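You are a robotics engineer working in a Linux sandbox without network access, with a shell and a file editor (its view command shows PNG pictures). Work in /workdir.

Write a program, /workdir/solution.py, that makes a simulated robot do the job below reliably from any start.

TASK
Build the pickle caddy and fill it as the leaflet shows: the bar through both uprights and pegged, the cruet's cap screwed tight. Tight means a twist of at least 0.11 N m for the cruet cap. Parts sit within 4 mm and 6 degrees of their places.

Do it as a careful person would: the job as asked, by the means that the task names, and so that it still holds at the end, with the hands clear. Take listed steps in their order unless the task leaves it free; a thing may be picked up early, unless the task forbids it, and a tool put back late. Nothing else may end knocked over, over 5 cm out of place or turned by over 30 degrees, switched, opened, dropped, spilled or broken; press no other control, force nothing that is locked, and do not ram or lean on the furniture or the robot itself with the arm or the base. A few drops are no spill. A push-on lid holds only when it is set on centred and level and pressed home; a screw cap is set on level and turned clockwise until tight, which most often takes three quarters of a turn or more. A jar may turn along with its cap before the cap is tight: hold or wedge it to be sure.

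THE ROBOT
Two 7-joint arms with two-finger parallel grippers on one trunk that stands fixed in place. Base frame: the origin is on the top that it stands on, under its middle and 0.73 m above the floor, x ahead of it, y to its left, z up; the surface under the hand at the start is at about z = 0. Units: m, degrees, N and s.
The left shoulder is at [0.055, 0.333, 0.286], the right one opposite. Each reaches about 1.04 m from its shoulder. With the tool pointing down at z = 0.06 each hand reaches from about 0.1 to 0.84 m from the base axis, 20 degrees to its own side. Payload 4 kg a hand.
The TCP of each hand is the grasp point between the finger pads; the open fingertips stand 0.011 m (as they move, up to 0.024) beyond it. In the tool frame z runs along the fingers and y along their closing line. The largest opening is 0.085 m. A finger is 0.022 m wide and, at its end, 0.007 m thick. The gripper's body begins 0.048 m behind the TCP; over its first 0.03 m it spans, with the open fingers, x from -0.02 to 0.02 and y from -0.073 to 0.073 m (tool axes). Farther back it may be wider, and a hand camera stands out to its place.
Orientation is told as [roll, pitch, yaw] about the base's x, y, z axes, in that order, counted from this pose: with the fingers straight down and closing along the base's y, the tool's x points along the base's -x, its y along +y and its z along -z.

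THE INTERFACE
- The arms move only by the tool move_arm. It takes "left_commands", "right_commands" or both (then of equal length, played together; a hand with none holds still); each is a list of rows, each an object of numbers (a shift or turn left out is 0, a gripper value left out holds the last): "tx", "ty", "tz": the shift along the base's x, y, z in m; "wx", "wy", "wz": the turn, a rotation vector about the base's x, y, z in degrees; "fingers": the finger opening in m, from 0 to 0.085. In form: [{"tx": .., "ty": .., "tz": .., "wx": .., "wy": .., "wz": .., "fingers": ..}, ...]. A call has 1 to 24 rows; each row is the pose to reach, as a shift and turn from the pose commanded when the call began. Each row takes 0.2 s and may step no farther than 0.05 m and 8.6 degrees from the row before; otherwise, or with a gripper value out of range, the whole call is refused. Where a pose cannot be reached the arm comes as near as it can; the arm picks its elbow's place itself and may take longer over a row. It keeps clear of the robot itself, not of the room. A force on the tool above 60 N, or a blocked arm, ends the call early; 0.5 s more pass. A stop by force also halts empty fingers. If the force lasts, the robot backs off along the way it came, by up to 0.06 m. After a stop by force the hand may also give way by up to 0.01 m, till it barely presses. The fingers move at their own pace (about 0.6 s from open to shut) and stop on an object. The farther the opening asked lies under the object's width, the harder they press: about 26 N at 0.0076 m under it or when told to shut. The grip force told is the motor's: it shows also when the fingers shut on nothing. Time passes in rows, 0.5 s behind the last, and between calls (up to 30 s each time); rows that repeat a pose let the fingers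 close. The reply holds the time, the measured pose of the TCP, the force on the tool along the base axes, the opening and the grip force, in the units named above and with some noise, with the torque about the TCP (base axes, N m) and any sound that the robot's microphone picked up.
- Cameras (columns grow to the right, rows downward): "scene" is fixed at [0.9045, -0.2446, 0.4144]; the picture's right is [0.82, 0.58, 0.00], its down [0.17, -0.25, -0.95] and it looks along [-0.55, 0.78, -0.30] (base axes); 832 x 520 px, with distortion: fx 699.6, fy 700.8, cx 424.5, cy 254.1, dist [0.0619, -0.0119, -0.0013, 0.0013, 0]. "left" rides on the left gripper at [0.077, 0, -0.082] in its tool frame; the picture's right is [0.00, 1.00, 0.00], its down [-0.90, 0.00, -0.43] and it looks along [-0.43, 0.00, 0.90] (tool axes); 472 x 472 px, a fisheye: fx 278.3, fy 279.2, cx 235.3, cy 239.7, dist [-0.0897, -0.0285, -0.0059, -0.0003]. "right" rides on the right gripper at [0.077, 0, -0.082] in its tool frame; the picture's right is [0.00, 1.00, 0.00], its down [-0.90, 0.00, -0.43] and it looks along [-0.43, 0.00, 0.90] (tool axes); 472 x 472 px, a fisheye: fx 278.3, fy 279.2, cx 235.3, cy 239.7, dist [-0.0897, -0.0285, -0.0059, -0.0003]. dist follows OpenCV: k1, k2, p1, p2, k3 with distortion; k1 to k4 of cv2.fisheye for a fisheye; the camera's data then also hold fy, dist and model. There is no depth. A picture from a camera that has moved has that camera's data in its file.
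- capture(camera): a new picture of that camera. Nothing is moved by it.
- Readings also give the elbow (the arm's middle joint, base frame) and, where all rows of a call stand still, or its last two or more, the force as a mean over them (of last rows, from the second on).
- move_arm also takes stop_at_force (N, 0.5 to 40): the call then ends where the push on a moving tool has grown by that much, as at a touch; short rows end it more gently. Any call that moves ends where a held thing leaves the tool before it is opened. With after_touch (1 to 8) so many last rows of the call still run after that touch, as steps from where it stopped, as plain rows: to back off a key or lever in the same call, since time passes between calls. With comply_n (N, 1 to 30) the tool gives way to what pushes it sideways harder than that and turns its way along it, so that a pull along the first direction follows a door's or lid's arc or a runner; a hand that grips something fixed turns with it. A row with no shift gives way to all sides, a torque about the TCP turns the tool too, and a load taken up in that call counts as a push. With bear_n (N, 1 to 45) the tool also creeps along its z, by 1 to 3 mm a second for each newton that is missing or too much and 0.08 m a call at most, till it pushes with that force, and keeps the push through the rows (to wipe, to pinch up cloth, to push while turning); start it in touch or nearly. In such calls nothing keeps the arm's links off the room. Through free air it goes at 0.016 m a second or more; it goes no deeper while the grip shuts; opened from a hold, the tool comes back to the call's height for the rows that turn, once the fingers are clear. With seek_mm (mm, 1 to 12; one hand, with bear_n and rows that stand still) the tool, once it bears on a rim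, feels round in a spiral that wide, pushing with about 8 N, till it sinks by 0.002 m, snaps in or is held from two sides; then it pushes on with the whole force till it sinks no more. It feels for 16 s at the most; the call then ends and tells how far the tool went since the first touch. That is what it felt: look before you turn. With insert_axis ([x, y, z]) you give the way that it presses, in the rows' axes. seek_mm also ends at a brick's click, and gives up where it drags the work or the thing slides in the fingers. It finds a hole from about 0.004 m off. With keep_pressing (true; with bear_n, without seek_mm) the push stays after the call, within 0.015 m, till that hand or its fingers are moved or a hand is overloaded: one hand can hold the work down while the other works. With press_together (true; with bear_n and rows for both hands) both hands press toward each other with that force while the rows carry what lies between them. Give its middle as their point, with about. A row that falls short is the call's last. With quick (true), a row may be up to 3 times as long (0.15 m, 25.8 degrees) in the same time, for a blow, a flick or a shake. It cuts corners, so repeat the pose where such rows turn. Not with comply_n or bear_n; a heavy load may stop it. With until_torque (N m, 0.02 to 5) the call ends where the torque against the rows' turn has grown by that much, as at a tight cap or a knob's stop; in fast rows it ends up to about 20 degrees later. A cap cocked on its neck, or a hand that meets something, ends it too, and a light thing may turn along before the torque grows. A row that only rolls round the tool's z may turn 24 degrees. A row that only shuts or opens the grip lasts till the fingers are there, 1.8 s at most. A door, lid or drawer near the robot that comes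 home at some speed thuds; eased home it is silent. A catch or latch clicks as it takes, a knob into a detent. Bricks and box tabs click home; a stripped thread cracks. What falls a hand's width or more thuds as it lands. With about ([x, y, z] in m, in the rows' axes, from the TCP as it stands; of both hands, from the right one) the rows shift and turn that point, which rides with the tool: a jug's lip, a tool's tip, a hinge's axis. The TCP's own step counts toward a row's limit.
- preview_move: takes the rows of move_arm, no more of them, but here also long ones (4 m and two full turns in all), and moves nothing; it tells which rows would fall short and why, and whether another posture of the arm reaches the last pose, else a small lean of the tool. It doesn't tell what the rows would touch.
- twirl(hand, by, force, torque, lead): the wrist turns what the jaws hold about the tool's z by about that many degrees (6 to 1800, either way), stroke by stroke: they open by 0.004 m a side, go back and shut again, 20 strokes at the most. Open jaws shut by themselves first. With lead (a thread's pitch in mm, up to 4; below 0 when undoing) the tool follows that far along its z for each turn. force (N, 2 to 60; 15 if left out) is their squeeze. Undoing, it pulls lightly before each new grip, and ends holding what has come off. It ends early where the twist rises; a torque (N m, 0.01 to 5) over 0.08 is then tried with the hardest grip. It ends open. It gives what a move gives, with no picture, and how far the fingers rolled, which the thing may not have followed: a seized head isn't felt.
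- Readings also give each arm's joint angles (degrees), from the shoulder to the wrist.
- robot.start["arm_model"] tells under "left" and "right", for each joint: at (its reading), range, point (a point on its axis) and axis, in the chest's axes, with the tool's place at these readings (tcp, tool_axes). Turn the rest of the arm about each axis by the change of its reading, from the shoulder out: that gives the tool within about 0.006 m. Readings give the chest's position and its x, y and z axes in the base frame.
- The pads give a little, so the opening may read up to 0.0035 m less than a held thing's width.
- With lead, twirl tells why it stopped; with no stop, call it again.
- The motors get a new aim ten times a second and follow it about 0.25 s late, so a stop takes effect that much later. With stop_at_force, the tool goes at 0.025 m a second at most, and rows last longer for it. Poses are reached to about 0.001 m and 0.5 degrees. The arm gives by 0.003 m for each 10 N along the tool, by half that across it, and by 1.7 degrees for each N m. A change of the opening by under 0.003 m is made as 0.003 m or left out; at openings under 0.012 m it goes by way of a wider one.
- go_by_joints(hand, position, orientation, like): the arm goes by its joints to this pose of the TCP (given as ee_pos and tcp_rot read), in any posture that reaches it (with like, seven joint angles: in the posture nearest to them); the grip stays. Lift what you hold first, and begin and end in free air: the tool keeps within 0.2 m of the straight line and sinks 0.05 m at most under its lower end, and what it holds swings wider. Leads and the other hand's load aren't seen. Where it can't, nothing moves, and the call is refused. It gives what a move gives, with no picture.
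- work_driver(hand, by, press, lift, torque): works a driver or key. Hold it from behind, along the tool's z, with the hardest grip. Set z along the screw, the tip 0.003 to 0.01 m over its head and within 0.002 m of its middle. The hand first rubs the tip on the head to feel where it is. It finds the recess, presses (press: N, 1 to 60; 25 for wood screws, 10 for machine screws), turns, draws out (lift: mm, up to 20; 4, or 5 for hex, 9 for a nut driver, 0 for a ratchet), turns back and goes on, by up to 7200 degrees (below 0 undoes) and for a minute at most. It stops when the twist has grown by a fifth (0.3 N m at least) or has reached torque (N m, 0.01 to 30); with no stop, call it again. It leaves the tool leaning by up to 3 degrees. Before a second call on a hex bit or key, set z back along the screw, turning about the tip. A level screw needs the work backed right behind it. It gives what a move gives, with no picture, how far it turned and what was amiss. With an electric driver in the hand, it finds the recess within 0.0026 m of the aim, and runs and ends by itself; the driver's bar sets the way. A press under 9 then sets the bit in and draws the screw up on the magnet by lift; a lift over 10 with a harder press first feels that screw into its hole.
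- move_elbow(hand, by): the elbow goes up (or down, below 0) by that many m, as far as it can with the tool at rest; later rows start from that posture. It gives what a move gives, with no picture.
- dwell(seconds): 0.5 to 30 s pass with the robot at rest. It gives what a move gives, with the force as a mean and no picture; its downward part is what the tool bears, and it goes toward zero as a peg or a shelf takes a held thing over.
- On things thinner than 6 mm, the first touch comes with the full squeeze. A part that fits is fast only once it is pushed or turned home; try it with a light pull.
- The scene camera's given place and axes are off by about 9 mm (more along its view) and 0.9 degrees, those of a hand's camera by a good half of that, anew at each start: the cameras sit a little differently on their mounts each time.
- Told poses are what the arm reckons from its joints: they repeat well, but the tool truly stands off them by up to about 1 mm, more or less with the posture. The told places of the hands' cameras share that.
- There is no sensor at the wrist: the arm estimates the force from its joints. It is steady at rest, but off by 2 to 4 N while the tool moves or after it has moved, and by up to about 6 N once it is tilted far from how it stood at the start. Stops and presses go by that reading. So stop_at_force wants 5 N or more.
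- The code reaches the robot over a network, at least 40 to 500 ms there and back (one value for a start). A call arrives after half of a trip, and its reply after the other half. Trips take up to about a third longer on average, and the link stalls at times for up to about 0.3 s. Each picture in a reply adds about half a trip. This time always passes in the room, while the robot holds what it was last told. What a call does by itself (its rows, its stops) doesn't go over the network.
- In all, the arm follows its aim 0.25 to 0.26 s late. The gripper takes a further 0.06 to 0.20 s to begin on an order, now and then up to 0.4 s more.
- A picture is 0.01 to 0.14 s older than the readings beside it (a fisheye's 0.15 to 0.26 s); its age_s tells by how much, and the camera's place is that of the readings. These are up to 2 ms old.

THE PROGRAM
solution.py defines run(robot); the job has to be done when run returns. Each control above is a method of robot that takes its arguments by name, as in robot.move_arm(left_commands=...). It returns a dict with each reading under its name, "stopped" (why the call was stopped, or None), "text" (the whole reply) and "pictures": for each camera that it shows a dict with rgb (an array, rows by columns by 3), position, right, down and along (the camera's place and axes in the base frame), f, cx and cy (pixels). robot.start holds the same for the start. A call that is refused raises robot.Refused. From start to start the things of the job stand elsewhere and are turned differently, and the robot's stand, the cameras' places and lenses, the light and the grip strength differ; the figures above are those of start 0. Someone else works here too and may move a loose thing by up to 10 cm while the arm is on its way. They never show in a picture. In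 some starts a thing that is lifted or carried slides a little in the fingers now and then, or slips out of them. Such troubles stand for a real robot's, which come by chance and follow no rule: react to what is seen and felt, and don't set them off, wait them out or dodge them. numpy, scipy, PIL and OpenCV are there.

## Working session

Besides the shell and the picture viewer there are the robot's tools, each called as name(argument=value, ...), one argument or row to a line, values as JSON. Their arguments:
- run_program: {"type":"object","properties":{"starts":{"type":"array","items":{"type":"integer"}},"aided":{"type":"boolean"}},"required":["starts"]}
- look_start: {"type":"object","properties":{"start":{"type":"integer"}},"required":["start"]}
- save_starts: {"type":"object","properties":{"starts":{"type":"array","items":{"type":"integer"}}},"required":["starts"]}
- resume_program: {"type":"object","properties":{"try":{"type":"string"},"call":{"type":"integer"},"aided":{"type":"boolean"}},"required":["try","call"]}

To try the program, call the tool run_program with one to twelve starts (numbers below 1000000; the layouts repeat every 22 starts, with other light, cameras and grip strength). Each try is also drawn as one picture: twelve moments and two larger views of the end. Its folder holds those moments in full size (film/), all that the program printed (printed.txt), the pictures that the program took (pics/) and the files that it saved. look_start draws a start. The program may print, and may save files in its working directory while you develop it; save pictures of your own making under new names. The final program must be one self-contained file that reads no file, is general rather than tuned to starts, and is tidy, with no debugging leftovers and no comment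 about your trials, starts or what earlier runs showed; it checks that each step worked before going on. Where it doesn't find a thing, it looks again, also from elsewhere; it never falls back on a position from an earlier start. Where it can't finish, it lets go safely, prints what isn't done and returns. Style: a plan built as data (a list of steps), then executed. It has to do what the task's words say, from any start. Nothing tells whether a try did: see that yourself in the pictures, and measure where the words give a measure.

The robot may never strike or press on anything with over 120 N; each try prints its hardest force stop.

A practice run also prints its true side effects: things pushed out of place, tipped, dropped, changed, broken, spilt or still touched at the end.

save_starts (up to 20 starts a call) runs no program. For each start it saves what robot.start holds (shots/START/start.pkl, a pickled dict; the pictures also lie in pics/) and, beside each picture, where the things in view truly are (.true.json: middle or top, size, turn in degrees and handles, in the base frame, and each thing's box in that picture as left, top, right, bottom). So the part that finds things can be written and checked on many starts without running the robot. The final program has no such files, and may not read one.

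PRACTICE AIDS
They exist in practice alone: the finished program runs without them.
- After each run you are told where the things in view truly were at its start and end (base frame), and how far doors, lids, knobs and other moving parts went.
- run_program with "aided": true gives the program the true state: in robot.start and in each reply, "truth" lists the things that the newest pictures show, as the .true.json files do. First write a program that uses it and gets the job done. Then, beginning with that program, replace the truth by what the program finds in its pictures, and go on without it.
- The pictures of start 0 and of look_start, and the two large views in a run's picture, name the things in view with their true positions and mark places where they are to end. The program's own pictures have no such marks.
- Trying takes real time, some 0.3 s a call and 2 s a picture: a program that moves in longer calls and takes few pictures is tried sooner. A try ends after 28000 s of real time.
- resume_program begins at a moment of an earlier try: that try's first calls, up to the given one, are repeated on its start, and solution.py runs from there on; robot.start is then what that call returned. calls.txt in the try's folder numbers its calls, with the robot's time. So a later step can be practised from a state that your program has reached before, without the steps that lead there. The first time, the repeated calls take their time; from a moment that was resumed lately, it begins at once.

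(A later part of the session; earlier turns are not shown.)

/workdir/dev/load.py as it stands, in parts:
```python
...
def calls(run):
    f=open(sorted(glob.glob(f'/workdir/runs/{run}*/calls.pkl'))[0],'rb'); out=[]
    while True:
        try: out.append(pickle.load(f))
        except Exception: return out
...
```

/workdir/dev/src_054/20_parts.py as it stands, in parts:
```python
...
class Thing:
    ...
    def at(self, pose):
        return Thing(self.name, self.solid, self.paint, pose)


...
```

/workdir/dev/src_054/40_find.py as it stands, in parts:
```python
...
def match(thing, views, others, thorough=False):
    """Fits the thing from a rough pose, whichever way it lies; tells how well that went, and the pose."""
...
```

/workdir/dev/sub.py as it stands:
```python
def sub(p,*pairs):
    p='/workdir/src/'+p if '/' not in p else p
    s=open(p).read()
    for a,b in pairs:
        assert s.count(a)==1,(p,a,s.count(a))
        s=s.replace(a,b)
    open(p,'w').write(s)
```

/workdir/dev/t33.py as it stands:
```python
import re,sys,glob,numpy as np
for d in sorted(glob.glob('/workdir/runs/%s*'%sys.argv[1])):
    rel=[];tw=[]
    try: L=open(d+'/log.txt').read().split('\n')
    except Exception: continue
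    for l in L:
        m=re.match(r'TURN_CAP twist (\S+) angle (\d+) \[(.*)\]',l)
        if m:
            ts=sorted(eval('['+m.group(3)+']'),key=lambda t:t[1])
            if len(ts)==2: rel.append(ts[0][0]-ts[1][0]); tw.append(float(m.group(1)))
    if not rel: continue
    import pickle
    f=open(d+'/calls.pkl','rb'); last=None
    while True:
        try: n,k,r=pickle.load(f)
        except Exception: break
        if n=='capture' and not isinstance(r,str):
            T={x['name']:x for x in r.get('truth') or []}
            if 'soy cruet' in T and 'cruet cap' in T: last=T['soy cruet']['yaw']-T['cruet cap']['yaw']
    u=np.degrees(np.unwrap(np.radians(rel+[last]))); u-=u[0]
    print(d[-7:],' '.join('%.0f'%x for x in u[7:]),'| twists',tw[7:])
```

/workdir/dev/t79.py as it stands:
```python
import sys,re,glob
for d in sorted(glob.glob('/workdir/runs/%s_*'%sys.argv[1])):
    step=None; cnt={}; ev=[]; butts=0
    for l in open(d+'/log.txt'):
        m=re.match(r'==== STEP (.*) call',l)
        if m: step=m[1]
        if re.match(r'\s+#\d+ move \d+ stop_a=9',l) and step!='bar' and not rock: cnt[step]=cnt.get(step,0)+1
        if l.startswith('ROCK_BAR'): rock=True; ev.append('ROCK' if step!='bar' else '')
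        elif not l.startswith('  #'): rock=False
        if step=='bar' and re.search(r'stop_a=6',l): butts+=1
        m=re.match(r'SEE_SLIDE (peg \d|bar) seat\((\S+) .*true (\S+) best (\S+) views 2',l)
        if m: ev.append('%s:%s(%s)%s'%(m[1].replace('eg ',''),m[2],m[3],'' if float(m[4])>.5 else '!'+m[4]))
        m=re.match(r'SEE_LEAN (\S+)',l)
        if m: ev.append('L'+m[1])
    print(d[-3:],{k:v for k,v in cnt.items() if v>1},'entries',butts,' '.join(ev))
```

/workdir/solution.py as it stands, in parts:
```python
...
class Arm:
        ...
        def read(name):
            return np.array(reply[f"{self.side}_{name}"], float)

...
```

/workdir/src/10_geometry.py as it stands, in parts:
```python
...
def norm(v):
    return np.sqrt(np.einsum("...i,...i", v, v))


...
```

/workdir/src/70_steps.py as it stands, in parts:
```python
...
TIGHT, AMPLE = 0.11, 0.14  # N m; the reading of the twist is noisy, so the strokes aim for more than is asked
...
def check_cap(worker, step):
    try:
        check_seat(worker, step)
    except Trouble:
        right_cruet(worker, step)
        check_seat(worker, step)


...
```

```bash
cd /workdir && export OMP_NUM_THREADS=1 OPENBLAS_NUM_THREADS=1; cp -r src dev/src_061; python3 dev/t33.py 061; python3 dev/t80.py 061 | tail -5; python3 dev/t79.py 061 | tail -8; grep -n "TROUBLE\|SET_RIGHT\|GET_HELP\|DRAG\|TAKE cap\|LOCATE.*cap\|STEP cap" runs/061_start407/log.txt | cut -c1-170
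```

```text
tart132 623 703 719 719 720 720 720 720 | twists [0.07, 0.13, 0.18, 0.11, -0.04, 0.21, 0.38]
tart137 620 703 719 719 719 720 720 720 719 720 | twists [0.1, 0.11, 0.1, 0.06, 0.16, 0.04, 0.09, 0.1, 0.01]
tart139 621 704 720 720 720 720 | twists [0.09, 0.2, 0.2, 0.05, 0.19]
tart140 623 704 720 719 720 720 | twists [0.05, 0.25, 0.15, 0.13, 0.16]
tart143 624 705 720 720 720 720 720 720 719 | twists [0.06, 0.07, 0.15, 0.15, 0.05, -0.02, 0.09, 0.15]
tart153 623 707 721 720 720 720 | twists [0.16, 0.14, 0.23, 0.22, 0.18]
tart230 625 709 714 720 720 720 | twists [-0.01, 0.11, 0.17, 0.16, 0.19]
tart278 609 696 717 720 720 720 720 | twists [0.04, 0.14, 0.14, 0.09, 0.08, 0.24]
tart400 619 698 714 714 714 717 721 721 721 720 | twists [0.05, 0.07, 0.01, 0.06, 0.1, 0.11, 0.07, 0.09, 0.11]
tart407 623 701 720 720 720 720 720 720 720 720 | twists [0.09, 0.08, 0.17, 0.13, 0.11, 0.0, 0.13, 0.09, 0.09]
tart409 618 703 720 720 719 719 | twists [0.05, 0.19, 0.22, 0.13, 0.15]
tart411 620 706 720 720 720 720 720 720 720 720 | twists [0.11, 0.15, 0.05, 0.1, 0.11, 0.1, 0.08, 0.2, 0.14]
crock 35 [121. 139. 156. 170. 196.]
lid 35 [ 97. 150. 157. 164. 171.]
cruet 15 [113. 181. 192. 192. 192.]
cap 21 [ 86. 160. 160. 182. 184.]
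shaker 15 [155. 155. 162. 197. 205.]
143 {} entries 2  bar:0.4(0.0) L0.1 p1:0.1(0.0) bar:0.2(0.0) L-0.6 p2:0.4(0.0)
153 {'peg 1': 2, 'peg 2': 2} entries 2   bar:0.5(1.0) L0.1 p1:0.9(1.0) bar:-2.4(1.0) ROCK bar:-0.7(2.0) L-1.0 p2:1.7(2.0)
230 {} entries 2  bar:0.0(-0.0) L1.4 ROCK bar:-0.6(-0.0) L0.0 p1:-0.9(-0.0) bar:-0.6(-0.0) L-0.4 p2:-0.4(-0.0)
278 {} entries 2  bar:-0.4(-1.1) L-0.8 p1:0.3(-1.1) bar:-0.8(-1.1) L0.0 p2:-1.3(-1.1)
400 {} entries 2  bar:0.4(-0.0) L-0.1 p1:1.0(-0.0) bar:0.2(-0.0) L-0.8 p2:0.4(-0.0)
407 {'peg 1': 2} entries 2  bar:0.5(-0.0) L0.1 p1:1.1(1.0) bar:0.7(1.0) L-1.2 p2:0.5(1.0)
409 {'peg 2': 2} entries 2  bar:-0.2(-1.0) L-3.7 p1:-1.1(-1.9) bar:-1.4(-1.9) L-1.3 p2:-0.9(-1.9)
411 {'white lid': 4} entries 2  bar:0.1(1.0) L1.5 ROCK bar:0.4(-0.0) L0.1 p1:0.3(-0.0) bar:-0.0(-0.0) L-0.4 p2:0.6(1.0)
132:SET_RIGHT white crock
203:!!!! TROUBLE the blue crock slipped out of the fingers
256:SET_RIGHT white lid
407:==== STEP cap call 297 t460
415:LOCATE 0.74 cap (163.9 355.3 19.6) T41.2 err(-0.1 0.3 -1.4) trueT36 sc(74 70 74 31 30 33) cpu0
416:SET_RIGHT cap
424:!!!! TROUBLE the hand was held up on its way to the cap
438:LOCATE 0.80 cap (163.6 355.0 19.5) T41.3 err(-0.4 -0.0 -1.5) trueT36 sc(80 40 79 35 37 33) cpu0
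439:SET_RIGHT cap
447:!!!! TROUBLE the hand was held up on its way to the cap
461:LOCATE 0.79 cap (164.0 355.1 20.1) T40.8 err(0.0 0.1 -0.9) trueT36 sc(77 79 78 36 37 34) cpu0
462:SET_RIGHT cap
463:TAKE cap cost24.6 grip[0, 0, 9] tilt35 roll13>-79
470:TAKE cap (163.7 354.9 19.2) T41.9 err(-0.3 -0.1 -1.8) trueT36 sc(65 73) cpu0
486:LOCATE 0.80 cap (348.1 286.1 26.0) T0.0 err(0.1 0.1 0.0) trueT0 sc(60 80 30 30 45 46) cpu0
487:TAKE cap cost3.0 grip[0, 0, 8] tilt0 roll-33>-41
494:TAKE cap (348.2 286.2 26.0) T0.0 err(0.2 0.2 0.0) trueT0 sc(83 79) cpu0
```

```bash
cd /workdir && export OMP_NUM_THREADS=1 OPENBLAS_NUM_THREADS=1; cat > dev/t82.py <<'E'
import sys,glob,pickle,re,numpy as np
# things other than the load that moved while a round part was carried, by the truth in the pictures before and after
for d in sorted(glob.glob('/workdir/runs/%s*'%sys.argv[1])):
    f=open(d+'/calls.pkl','rb'); C=[]
    while True:
        try: C.append(pickle.load(f))
        except Exception: break
    known={}; out=[]; step=None; last=0; at={}
    for l in open(d+'/log.txt'):
        m=re.match(r'  #(\d+)',l)
        if m: last=int(m.group(1)); at[last]=step
        m=re.match(r'==== STEP (.*) call',l)
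        if m: step=m.group(1)
    for n,(name,kw,r) in enumerate(C):
        if isinstance(r,str) or name!='capture': continue
        for x in r.get('truth') or []:
            key=x['name']
            if key in('caddy upright','locking peg') and not (key=='locking peg' and x['centre'][2]<0.05): continue
            if key=='locking peg': key+=str(x['centre'][1]>0.6)
            c=np.array(x['centre'])
            own={'white pickle crock':'white crock','blue pickle crock':'blue crock','soy cruet':'cruet','chilli shaker':'shaker','carrying bar':'bar','white crock lid':'white lid','blue crock lid':'blue lid','cruet cap':'cap'}.get(key)
            if key in known and np.linalg.norm(c-known[key][0])>0.0035 and own not in (at.get(n),at.get(known[key][1])) and not key.startswith('locking') or (key in known and key.startswith('locking') and np.linalg.norm(c-known[key][0])>0.002):
                out.append('%s %s #%d-%d in %s'%(key,((c-known[key][0])*1000).round(),known[key][1],n,at.get(n)))
            known[key]=(c,n)
    print(d[-8:],'; '.join(out))
E
python3 dev/t82.py 061 | cut -c1-600
```

```text
start132 folded yellow t-shirt [-10.  -4. -21.] #141-141 in white lid; folded yellow t-shirt [10.  4. 21.] #141-144 in white lid; folded yellow t-shirt [-10.  -4. -21.] #213-213 in cruet; folded yellow t-shirt [10.  4. 21.] #213-216 in cruet; folded yellow t-shirt [-10.  -4. -21.] #216-216 in cruet; folded yellow t-shirt [10.  4. 21.] #216-219 in cruet; folded yellow t-shirt [-10.  -4. -21.] #219-219 in cruet; folded yellow t-shirt [10.  4. 21.] #219-226 in cruet
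start137 folded yellow t-shirt [-10.  -4. -21.] #136-136 in blue crock; folded yellow t-shirt [10.  4. 21.] #136-139 in blue crock; folded yellow t-shirt [-10.  -4. -21.] #139-139 in blue crock; folded yellow t-shirt [10.  4. 21.] #139-167 in blue crock; folded yellow t-shirt [-10.  -4. -21.] #180-180 in white lid; folded yellow t-shirt [10.  4. 21.] #180-183 in white lid; folded yellow t-shirt [-10.  -4. -21.] #268-268 in cruet; folded yellow t-shirt [10.  4. 21.] #268-271 in cruet; folded yellow t-shirt [-10.  -4. -21.] #271-271 in cruet; folded yellow t-shirt [10.  4. 21.] #271-274 in cruet
start139 folded yellow t-shirt [-10.  -4. -21.] #235-235 in cruet; folded yellow t-shirt [10.  4. 21.] #235-238 in cruet; folded yellow t-shirt [-10.  -4. -21.] #238-238 in cruet; folded yellow t-shirt [10.  4. 21.] #238-241 in cruet; folded yellow t-shirt [-10.  -4. -21.] #241-241 in cruet; folded yellow t-shirt [10.  4. 21.] #241-283 in cap; caddy base [1. 7. 0.] #480-485 in bar; white pickle crock [0. 6. 0.] #480-485 in bar; blue pickle crock [1. 6. 0.] #480-485 in bar; soy cruet [0. 6. 0.] #480-485 in bar; chilli shaker [1. 6. 0.] #480-485 in bar; white crock lid [0. 6. 0.] #480-485 in bar
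start140 folded yellow t-shirt [-10.  -4. -21.] #153-153 in white lid; folded yellow t-shirt [10.  4. 21.] #153-156 in white lid; folded yellow t-shirt [-10.  -4. -21.] #156-156 in white lid; folded yellow t-shirt [10.  4. 21.] #156-159 in white lid; folded yellow t-shirt [-10.  -4. -21.] #159-159 in white lid; folded yellow t-shirt [10.  4. 21.] #159-199 in blue lid; folded yellow t-shirt [-10.  -4. -21.] #465-465 in bar; folded yellow t-shirt [10.  4. 21.] #465-470 in bar
start143 folded yellow t-shirt [-10.  -4. -21.] #163-163 in white lid; folded yellow t-shirt [10.  4. 21.] #163-170 in white lid; folded yellow t-shirt [-10.  -4. -21.] #229-229 in cruet; folded yellow t-shirt [10.  4. 21.] #229-232 in cruet; folded yellow t-shirt [-10.  -4. -21.] #232-232 in cruet; folded yellow t-shirt [10.  4. 21.] #232-235 in cruet; folded yellow t-shirt [-10.  -4. -21.] #235-235 in cruet; folded yellow t-shirt [10.  4. 21.] #235-280 in cap
start153 
start230 folded yellow t-shirt [-10.  -4. -21.] #249-249 in cruet; folded yellow t-shirt [10.  4. 21.] #249-252 in cruet; folded yellow t-shirt [-10.  -4. -21.] #252-252 in cruet; folded yellow t-shirt [10.  4. 21.] #252-255 in cruet; folded yellow t-shirt [-10.  -4. -21.] #255-255 in cruet; folded yellow t-shirt [10.  4. 21.] #255-442 in shaker; folded yellow t-shirt [-10.  -4. -21.] #442-442 in shaker; folded yellow t-shirt [10.  4. 21.] #442-445 in shaker; folded yellow t-shirt [-10.  -4. -21.] #445-445 in shaker; folded yellow t-shirt [10.  4. 21.] #445-448 in shaker; folded yellow t-shirt
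start278 folded yellow t-shirt [-10.  -4. -21.] #113-113 in blue crock; folded yellow t-shirt [10.  4. 21.] #113-116 in blue crock; folded yellow t-shirt [-10.  -4. -21.] #116-116 in blue crock; folded yellow t-shirt [10.  4. 21.] #116-119 in blue crock; folded yellow t-shirt [-10.  -4. -21.] #119-119 in blue crock; folded yellow t-shirt [10.  4. 21.] #119-146 in blue crock; folded yellow t-shirt [-10.  -4. -21.] #229-229 in cruet; folded yellow t-shirt [10.  4. 21.] #229-232 in cruet; folded yellow t-shirt [-10.  -4. -21.] #232-232 in cruet; folded yellow t-shirt [10.  4. 21.] #232-235 in cru
start400 folded yellow t-shirt [-10.  -4. -21.] #252-252 in cruet; folded yellow t-shirt [10.  4. 21.] #252-255 in cruet; folded yellow t-shirt [-10.  -4. -21.] #255-255 in cruet; folded yellow t-shirt [10.  4. 21.] #255-258 in cruet; folded yellow t-shirt [-10.  -4. -21.] #258-258 in cruet; folded yellow t-shirt [10.  4. 21.] #258-274 in cruet; folded yellow t-shirt [-10.  -4. -21.] #533-533 in bar; folded yellow t-shirt [10.  4. 21.] #533-536 in bar; folded yellow t-shirt [-10.  -4. -21.] #536-536 in bar; folded yellow t-shirt [10.  4. 21.] #536-541 in bar
start407 folded yellow t-shirt [-10.  -4. -21.] #184-184 in white lid; folded yellow t-shirt [10.  4. 21.] #184-191 in white lid; folded yellow t-shirt [-10.  -4. -21.] #260-260 in cruet; folded yellow t-shirt [10.  4. 21.] #260-263 in cruet; folded yellow t-shirt [-10.  -4. -21.] #272-272 in cruet; folded yellow t-shirt [10.  4. 21.] #272-275 in cruet; folded yellow t-shirt [-10.  -4. -21.] #275-275 in cruet; folded yellow t-shirt [10.  4. 21.] #275-278 in cruet; folded yellow t-shirt [-10.  -4. -21.] #278-278 in cruet; folded yellow t-shirt [10.  4. 21.] #278-281 in cruet; folded yellow t-sh
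start409 folded yellow t-shirt [-10.  -4. -21.] #88-88 in white crock; folded yellow t-shirt [10.  4. 21.] #88-91 in white crock; folded yellow t-shirt [-10.  -4. -21.] #91-91 in white crock; folded yellow t-shirt [10.  4. 21.] #91-94 in white crock; folded yellow t-shirt [-10.  -4. -21.] #145-145 in white lid; folded yellow t-shirt [10.  4. 21.] #145-152 in white lid
start411 folded yellow t-shirt [-10.  -4. -21.] #159-159 in white lid; folded yellow t-shirt [10.  4. 21.] #159-162 in white lid; folded yellow t-shirt [-10.  -4. -21.] #162-162 in white lid; folded yellow t-shirt [10.  4. 21.] #162-165 in white lid; folded yellow t-shirt [-10.  -4. -21.] #165-165 in white lid; folded yellow t-shirt [10.  4. 21.] #165-172 in white lid; folded yellow t-shirt [-10.  -4. -21.] #246-246 in cruet; folded yellow t-shirt [10.  4. 21.] #246-249 in cruet; folded yellow t-shirt [-10.  -4. -21.] #249-249 in cruet; folded yellow t-shirt [10.  4. 21.] #249-252 in cruet; fo
```

```bash
cd /workdir && cat build.sh && ./build.sh && wc -l solution.py && awk 'length>120' solution.py | head; grep -n "doubts" solution.py; grep -n "open(\|pickle\|truth\|np.save\|imwrite" solution.py | head
```

```text
#!/bin/bash
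# build.sh [extra files...]: src modules, then extras, into solution.py
cd /workdir; cat src/[0-9]*.py "$@" > solution.py
2524 solution.py
1624:        self.strays, self.failed_takes, self.doubts = set(), [], {}
2242:        worker.doubts[step.part] = "it is screwed down, but was not felt to be tight"
2523:    undone = [f"{part} ({doubt})" for part, doubt in worker.doubts.items()] + [step.part for step in to_do]
1:"""Builds the pickle caddy with the left arm and fills it as its leaflet shows.
1247:    def in_the_open(tool):
1258:    first, last = in_the_open(start), in_the_open(goal)
```

```bash
cd /workdir && sed -n 2150,2260p solution.py; echo ......; sed -n 2440,2524p solution.py
```

```text
        raise Trouble("there is no room to turn the cap")
    return tools[first], count * step * DEG


def turn_cap(worker, start, angle, push, wedge=0.0):
    """One stroke: takes the cap, bears on it and turns it clockwise; gives the twist that it bore at the end.

    Bearing down keeps the cruet from turning along, and leaning it by the wedge jams it in its well.
    """
    arm, cap = worker.arm, worker.things["cap"]

    def grasp():
        return frame(carry(cap.pose, CAP_GRIP.tool(0, 0)[:3, 3]), start[:3, :3])

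    worker.move(grasp(), 10 * MM)
    if not worker.see_base([worker.look()]):
        worker.find_base()
        worker.travel(backed(grasp(), 35 * MM))
    worker.move(grasp(), 10 * MM)
    worker.close_on(cap, CAP_GRIP)
    worker.note_seat(cap)
    if wedge:
        push = float(np.clip(PAD_HOLD * arm.squeeze, push, 2 * push))
    worker.move(shifted(wedged(worker, arm.pose, wedge), -0.3 * MM * push * Z))
    worker.press(push, [arm.pose] * 2 + line(arm.pose, arm.pose @ frame(rotation=turn(angle * Z))))
    loaded = arm.torque[2]
    worker.ease_off()
    twist = loaded - arm.torque[2]
    if wedge:
        worker.move(wedged(worker, arm.pose, -wedge))
    worker.let_go(0)
    return twist


def right_cruet(worker, step):
    """Takes the cruet, which leans in its well, by its cap and stands it straight."""
    views, cap = worker.inspect(step.part), worker.things[step.part]
    seated, foot = cap.at(aligned(cap, step.seat(worker))), worker.things[step.on].pose[:3, 3]
    off_neck = abs(norm(cap.centre - foot) - norm(seated.centre - foot))
    if off_neck > 8 * MM or angle_between(cap.centre - foot, Z) > 30 * DEG:
        raise Trouble("the cap is no longer on the cruet")
    worker.note_seat(seated)
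    hold = find_hold(cap, [seated.pose], worker.others(cap), [CAP_GRIP], worker.failed_takes)
    if not hold:
        raise Trouble("the cruet leans where it cannot be reached")
    worker.take(cap, hold, views)
    worker.note_seat(seated)
    worker.move(turned(worker.arm.pose, swing(cap.centre - foot, Z), foot), 3 * MM)
    worker.press(9, [worker.arm.pose] * 4)
    worker.ease_off()
    worker.let_go()


def check_cap(worker, step):
    try:
        check_seat(worker, step)
    except Trouble:
        right_cruet(worker, step)
        check_seat(worker, step)


def screw_on(worker, step):
    """Sets the cap on, runs it down its thread, and tightens it till three strokes have met ample twist."""
    def risen(rise):
        return replace(step, place=np.add(step.place, max(rise, 0) / MM * Z))

    def note_cap(rise):
        worker.things[step.part].pose = risen(rise).seat(worker)
        worker.note_seat(worker.things[step.part])

    def known_rise():
        return (worker.base.pose @ worker.seats[step.part] - step.seat(worker))[2, 3]

    if step.part in worker.seats:
        check_cap(worker, risen(known_rise()))
    else:
        put_in(worker, replace(risen(THREAD_LENGTH), push=TOUCH))
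    rise, twists = known_rise(), []
    start, angle = free_stroke(worker, step.seat(worker))
    worker.travel(backed(start, 40 * MM), 42 * MM)
    while rise > 0.7 * MM:
        turn_cap(worker, start, angle, 9)
        rise -= THREAD_PITCH * angle / (2 * np.pi)
        note_cap(rise)
    for wedge in WEDGES:
        twists.append(turn_cap(worker, start, min(angle, 45 * DEG), step.push, wedge))
        note_cap(0)
        if sum(twist >= AMPLE for twist in twists) == 3:
            break
    worker.move(backed(worker.arm.pose, APPROACH), 15 * MM)
    check_cap(worker, step)
    if max(twists) < TIGHT:
        worker.doubts[step.part] = "it is screwed down, but was not felt to be tight"


# ---------------------------------------------------------------- threading the bar

BAR_END, OUTER_FACE, INNER_FACE = 125 * MM, (SLOT_X + 5) * MM, (SLOT_X - 5) * MM
BALANCED = BAR_END - SLOT_X * MM
UPRIGHT_PLAY = 4 * MM  # how far its slot lets an upright lean, at the height of its window
BAR_GRIP = Grip((24, 0, 0), 5, 16, (180,))
HALF_TURN = frame(rotation=turn(np.pi * Z))
WINDOW_NUDGES = np.array([(0, 0), (0, 0), (0, 2.5), (0, -2.5), (2, 0), (-2, 0), (0, 5), (2, 2.5), (-2, 2.5)]) * MM


def window_line(worker, direction):
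    """The pose midway between the two windows whose x runs through them, about in that direction."""
    middle = worker.base.pose @ frame((6 + WINDOW_Z) * MM * Z)
    return middle if middle[:3, 0] @ direction > 0 else middle @ HALF_TURN


......
def trim_bar(worker, step):
    """Looks closely at the peg's end of the bar; sees to it that the bar is centred and the hole stands clear."""
    bar, peg = worker.things["bar"], worker.things.get(step.part)
    pegged = peg is not None and gap_between(peg.pose, step.seat(worker))[0] < 8 * MM
    for allowed in np.array([2, 2.5, 3, 3.5]) * MM:
        views = worker.look_at(peg if pegged else Thing("peg", PEG, pose=step.seat(worker)))
        worker.see_base(views)
        see_slide(worker, peg.at(step.seat(worker)) if pegged else bar, views)
        outward = window_line(worker, step.seat(worker)[:3, 3] - bar.centre)[:3, 0]
        slid = (bar.centre - worker.base.centre) @ outward
        if abs(slid) < allowed and (pegged or see_lean(worker, views, outward) - slid < allowed - MM):
            return
        take_resting_bar(worker, views)
        rock_bar(worker, shifted(worker.arm.pose, 0.5 * MM * Z - slid * outward), outward)
        rest_bar(worker)
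    raise Trouble("the bar does not stay in the middle")


def put_peg_in(worker, step):
    if step.part not in worker.seats:
        trim_bar(worker, step)
        put_in(worker, step)
    trim_bar(worker, step)


# ---------------------------------------------------------------- the job, in the leaflet's order

PLAN = [
    Step(put_in, "upright 1", "base", (-SLOT_X, 0, 6), depth=18, push=14),
    Step(put_in, "upright 2", "base", (SLOT_X, 0, 6), depth=18, push=14),
    Step(put_in, "white crock", "base", (*WELLS["white crock"][:2], 6), depth=18, push=10),
    Step(put_in, "blue crock", "base", (*WELLS["blue crock"][:2], 6), depth=18, push=10),
    Step(put_in, "white lid", "white crock", (0, 0, 46), depth=6, push=30),
    Step(put_in, "blue lid", "blue crock", (0, 0, 46), depth=6, push=30),
    Step(put_in, "cruet", "base", (*WELLS["cruet"][:2], 6), depth=18, push=10),
    Step(screw_on, "cap", "cruet", (0, 0, 62), depth=5.5, push=13),
    Step(put_in, "shaker", "base", (*WELLS["shaker"][:2], 6), depth=18, push=10),
    Step(thread_bar, "bar", "base", (0, 0, 130)),
    Step(put_peg_in, "peg 1", "bar", (-PEG_X, 0, -14), depth=22),
    Step(put_peg_in, "peg 2", "bar", (PEG_X, 0, -14), depth=22),
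]


def carry_out(worker, step, tries=8):
    """Does one step, starting it afresh after a trouble; tells whether it is done."""
    worker.failed_takes.clear()
    for attempt in range(tries):
        try:
            if attempt:
                worker.recover()
            worker.find_strays()
            step.action(worker, step)
            return True
        except (Trouble, worker.robot.Refused) as trouble:
            print(f"{step.part}: {trouble}")
    return False


def review(worker):
    """Looks the caddy over; gives the steps whose parts have left their seats. A part vouches for what it sits on."""
    views, undone, vouched = worker.find_base(), [], {step.on for step in PLAN}
    for step in (step for step in PLAN if step.part not in vouched):
        if not (is_seated(worker, step, views) or is_seated(worker, step, worker.look_at(worker.things[step.part]))):
            del worker.seats[step.part]
            undone.append(step)
    return undone


def run(robot):
    worker, to_do = Worker(robot), list(PLAN)
    try:
        worker.survey()
        for _ in range(2):
            while to_do and carry_out(worker, to_do[0]):
                to_do.pop(0)
            if to_do:
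                break
            to_do = review(worker)
            if not to_do:
                break
    except (Trouble, robot.Refused) as trouble:
        print(trouble)
    worker.withdraw()
    undone = [f"{part} ({doubt})" for part, doubt in worker.doubts.items()] + [step.part for step in to_do]
    print("not done: " + ", ".join(undone) if undone else "the caddy is built and filled")
```

```bash
cd /workdir/dev && python3 - <<'E'
from sub import sub
sub('70_steps.py',("""    check_cap(worker, step)
    if max(twists) < TIGHT:
""","""    check_cap(worker, step)
    worker.doubts.pop(step.part, None)
    if max(twists) < TIGHT:
"""))
E
cd /workdir && ./build.sh && python3 -c "import ast;ast.parse(open('solution.py').read())" && python3 -m pyflakes solution.py; cp solution.py dev/solution_062.py; md5sum solution.py
```

```text
1f74d0729a51a47f4df877035268553f  solution.py
python3.13: No module named pyflakes
```

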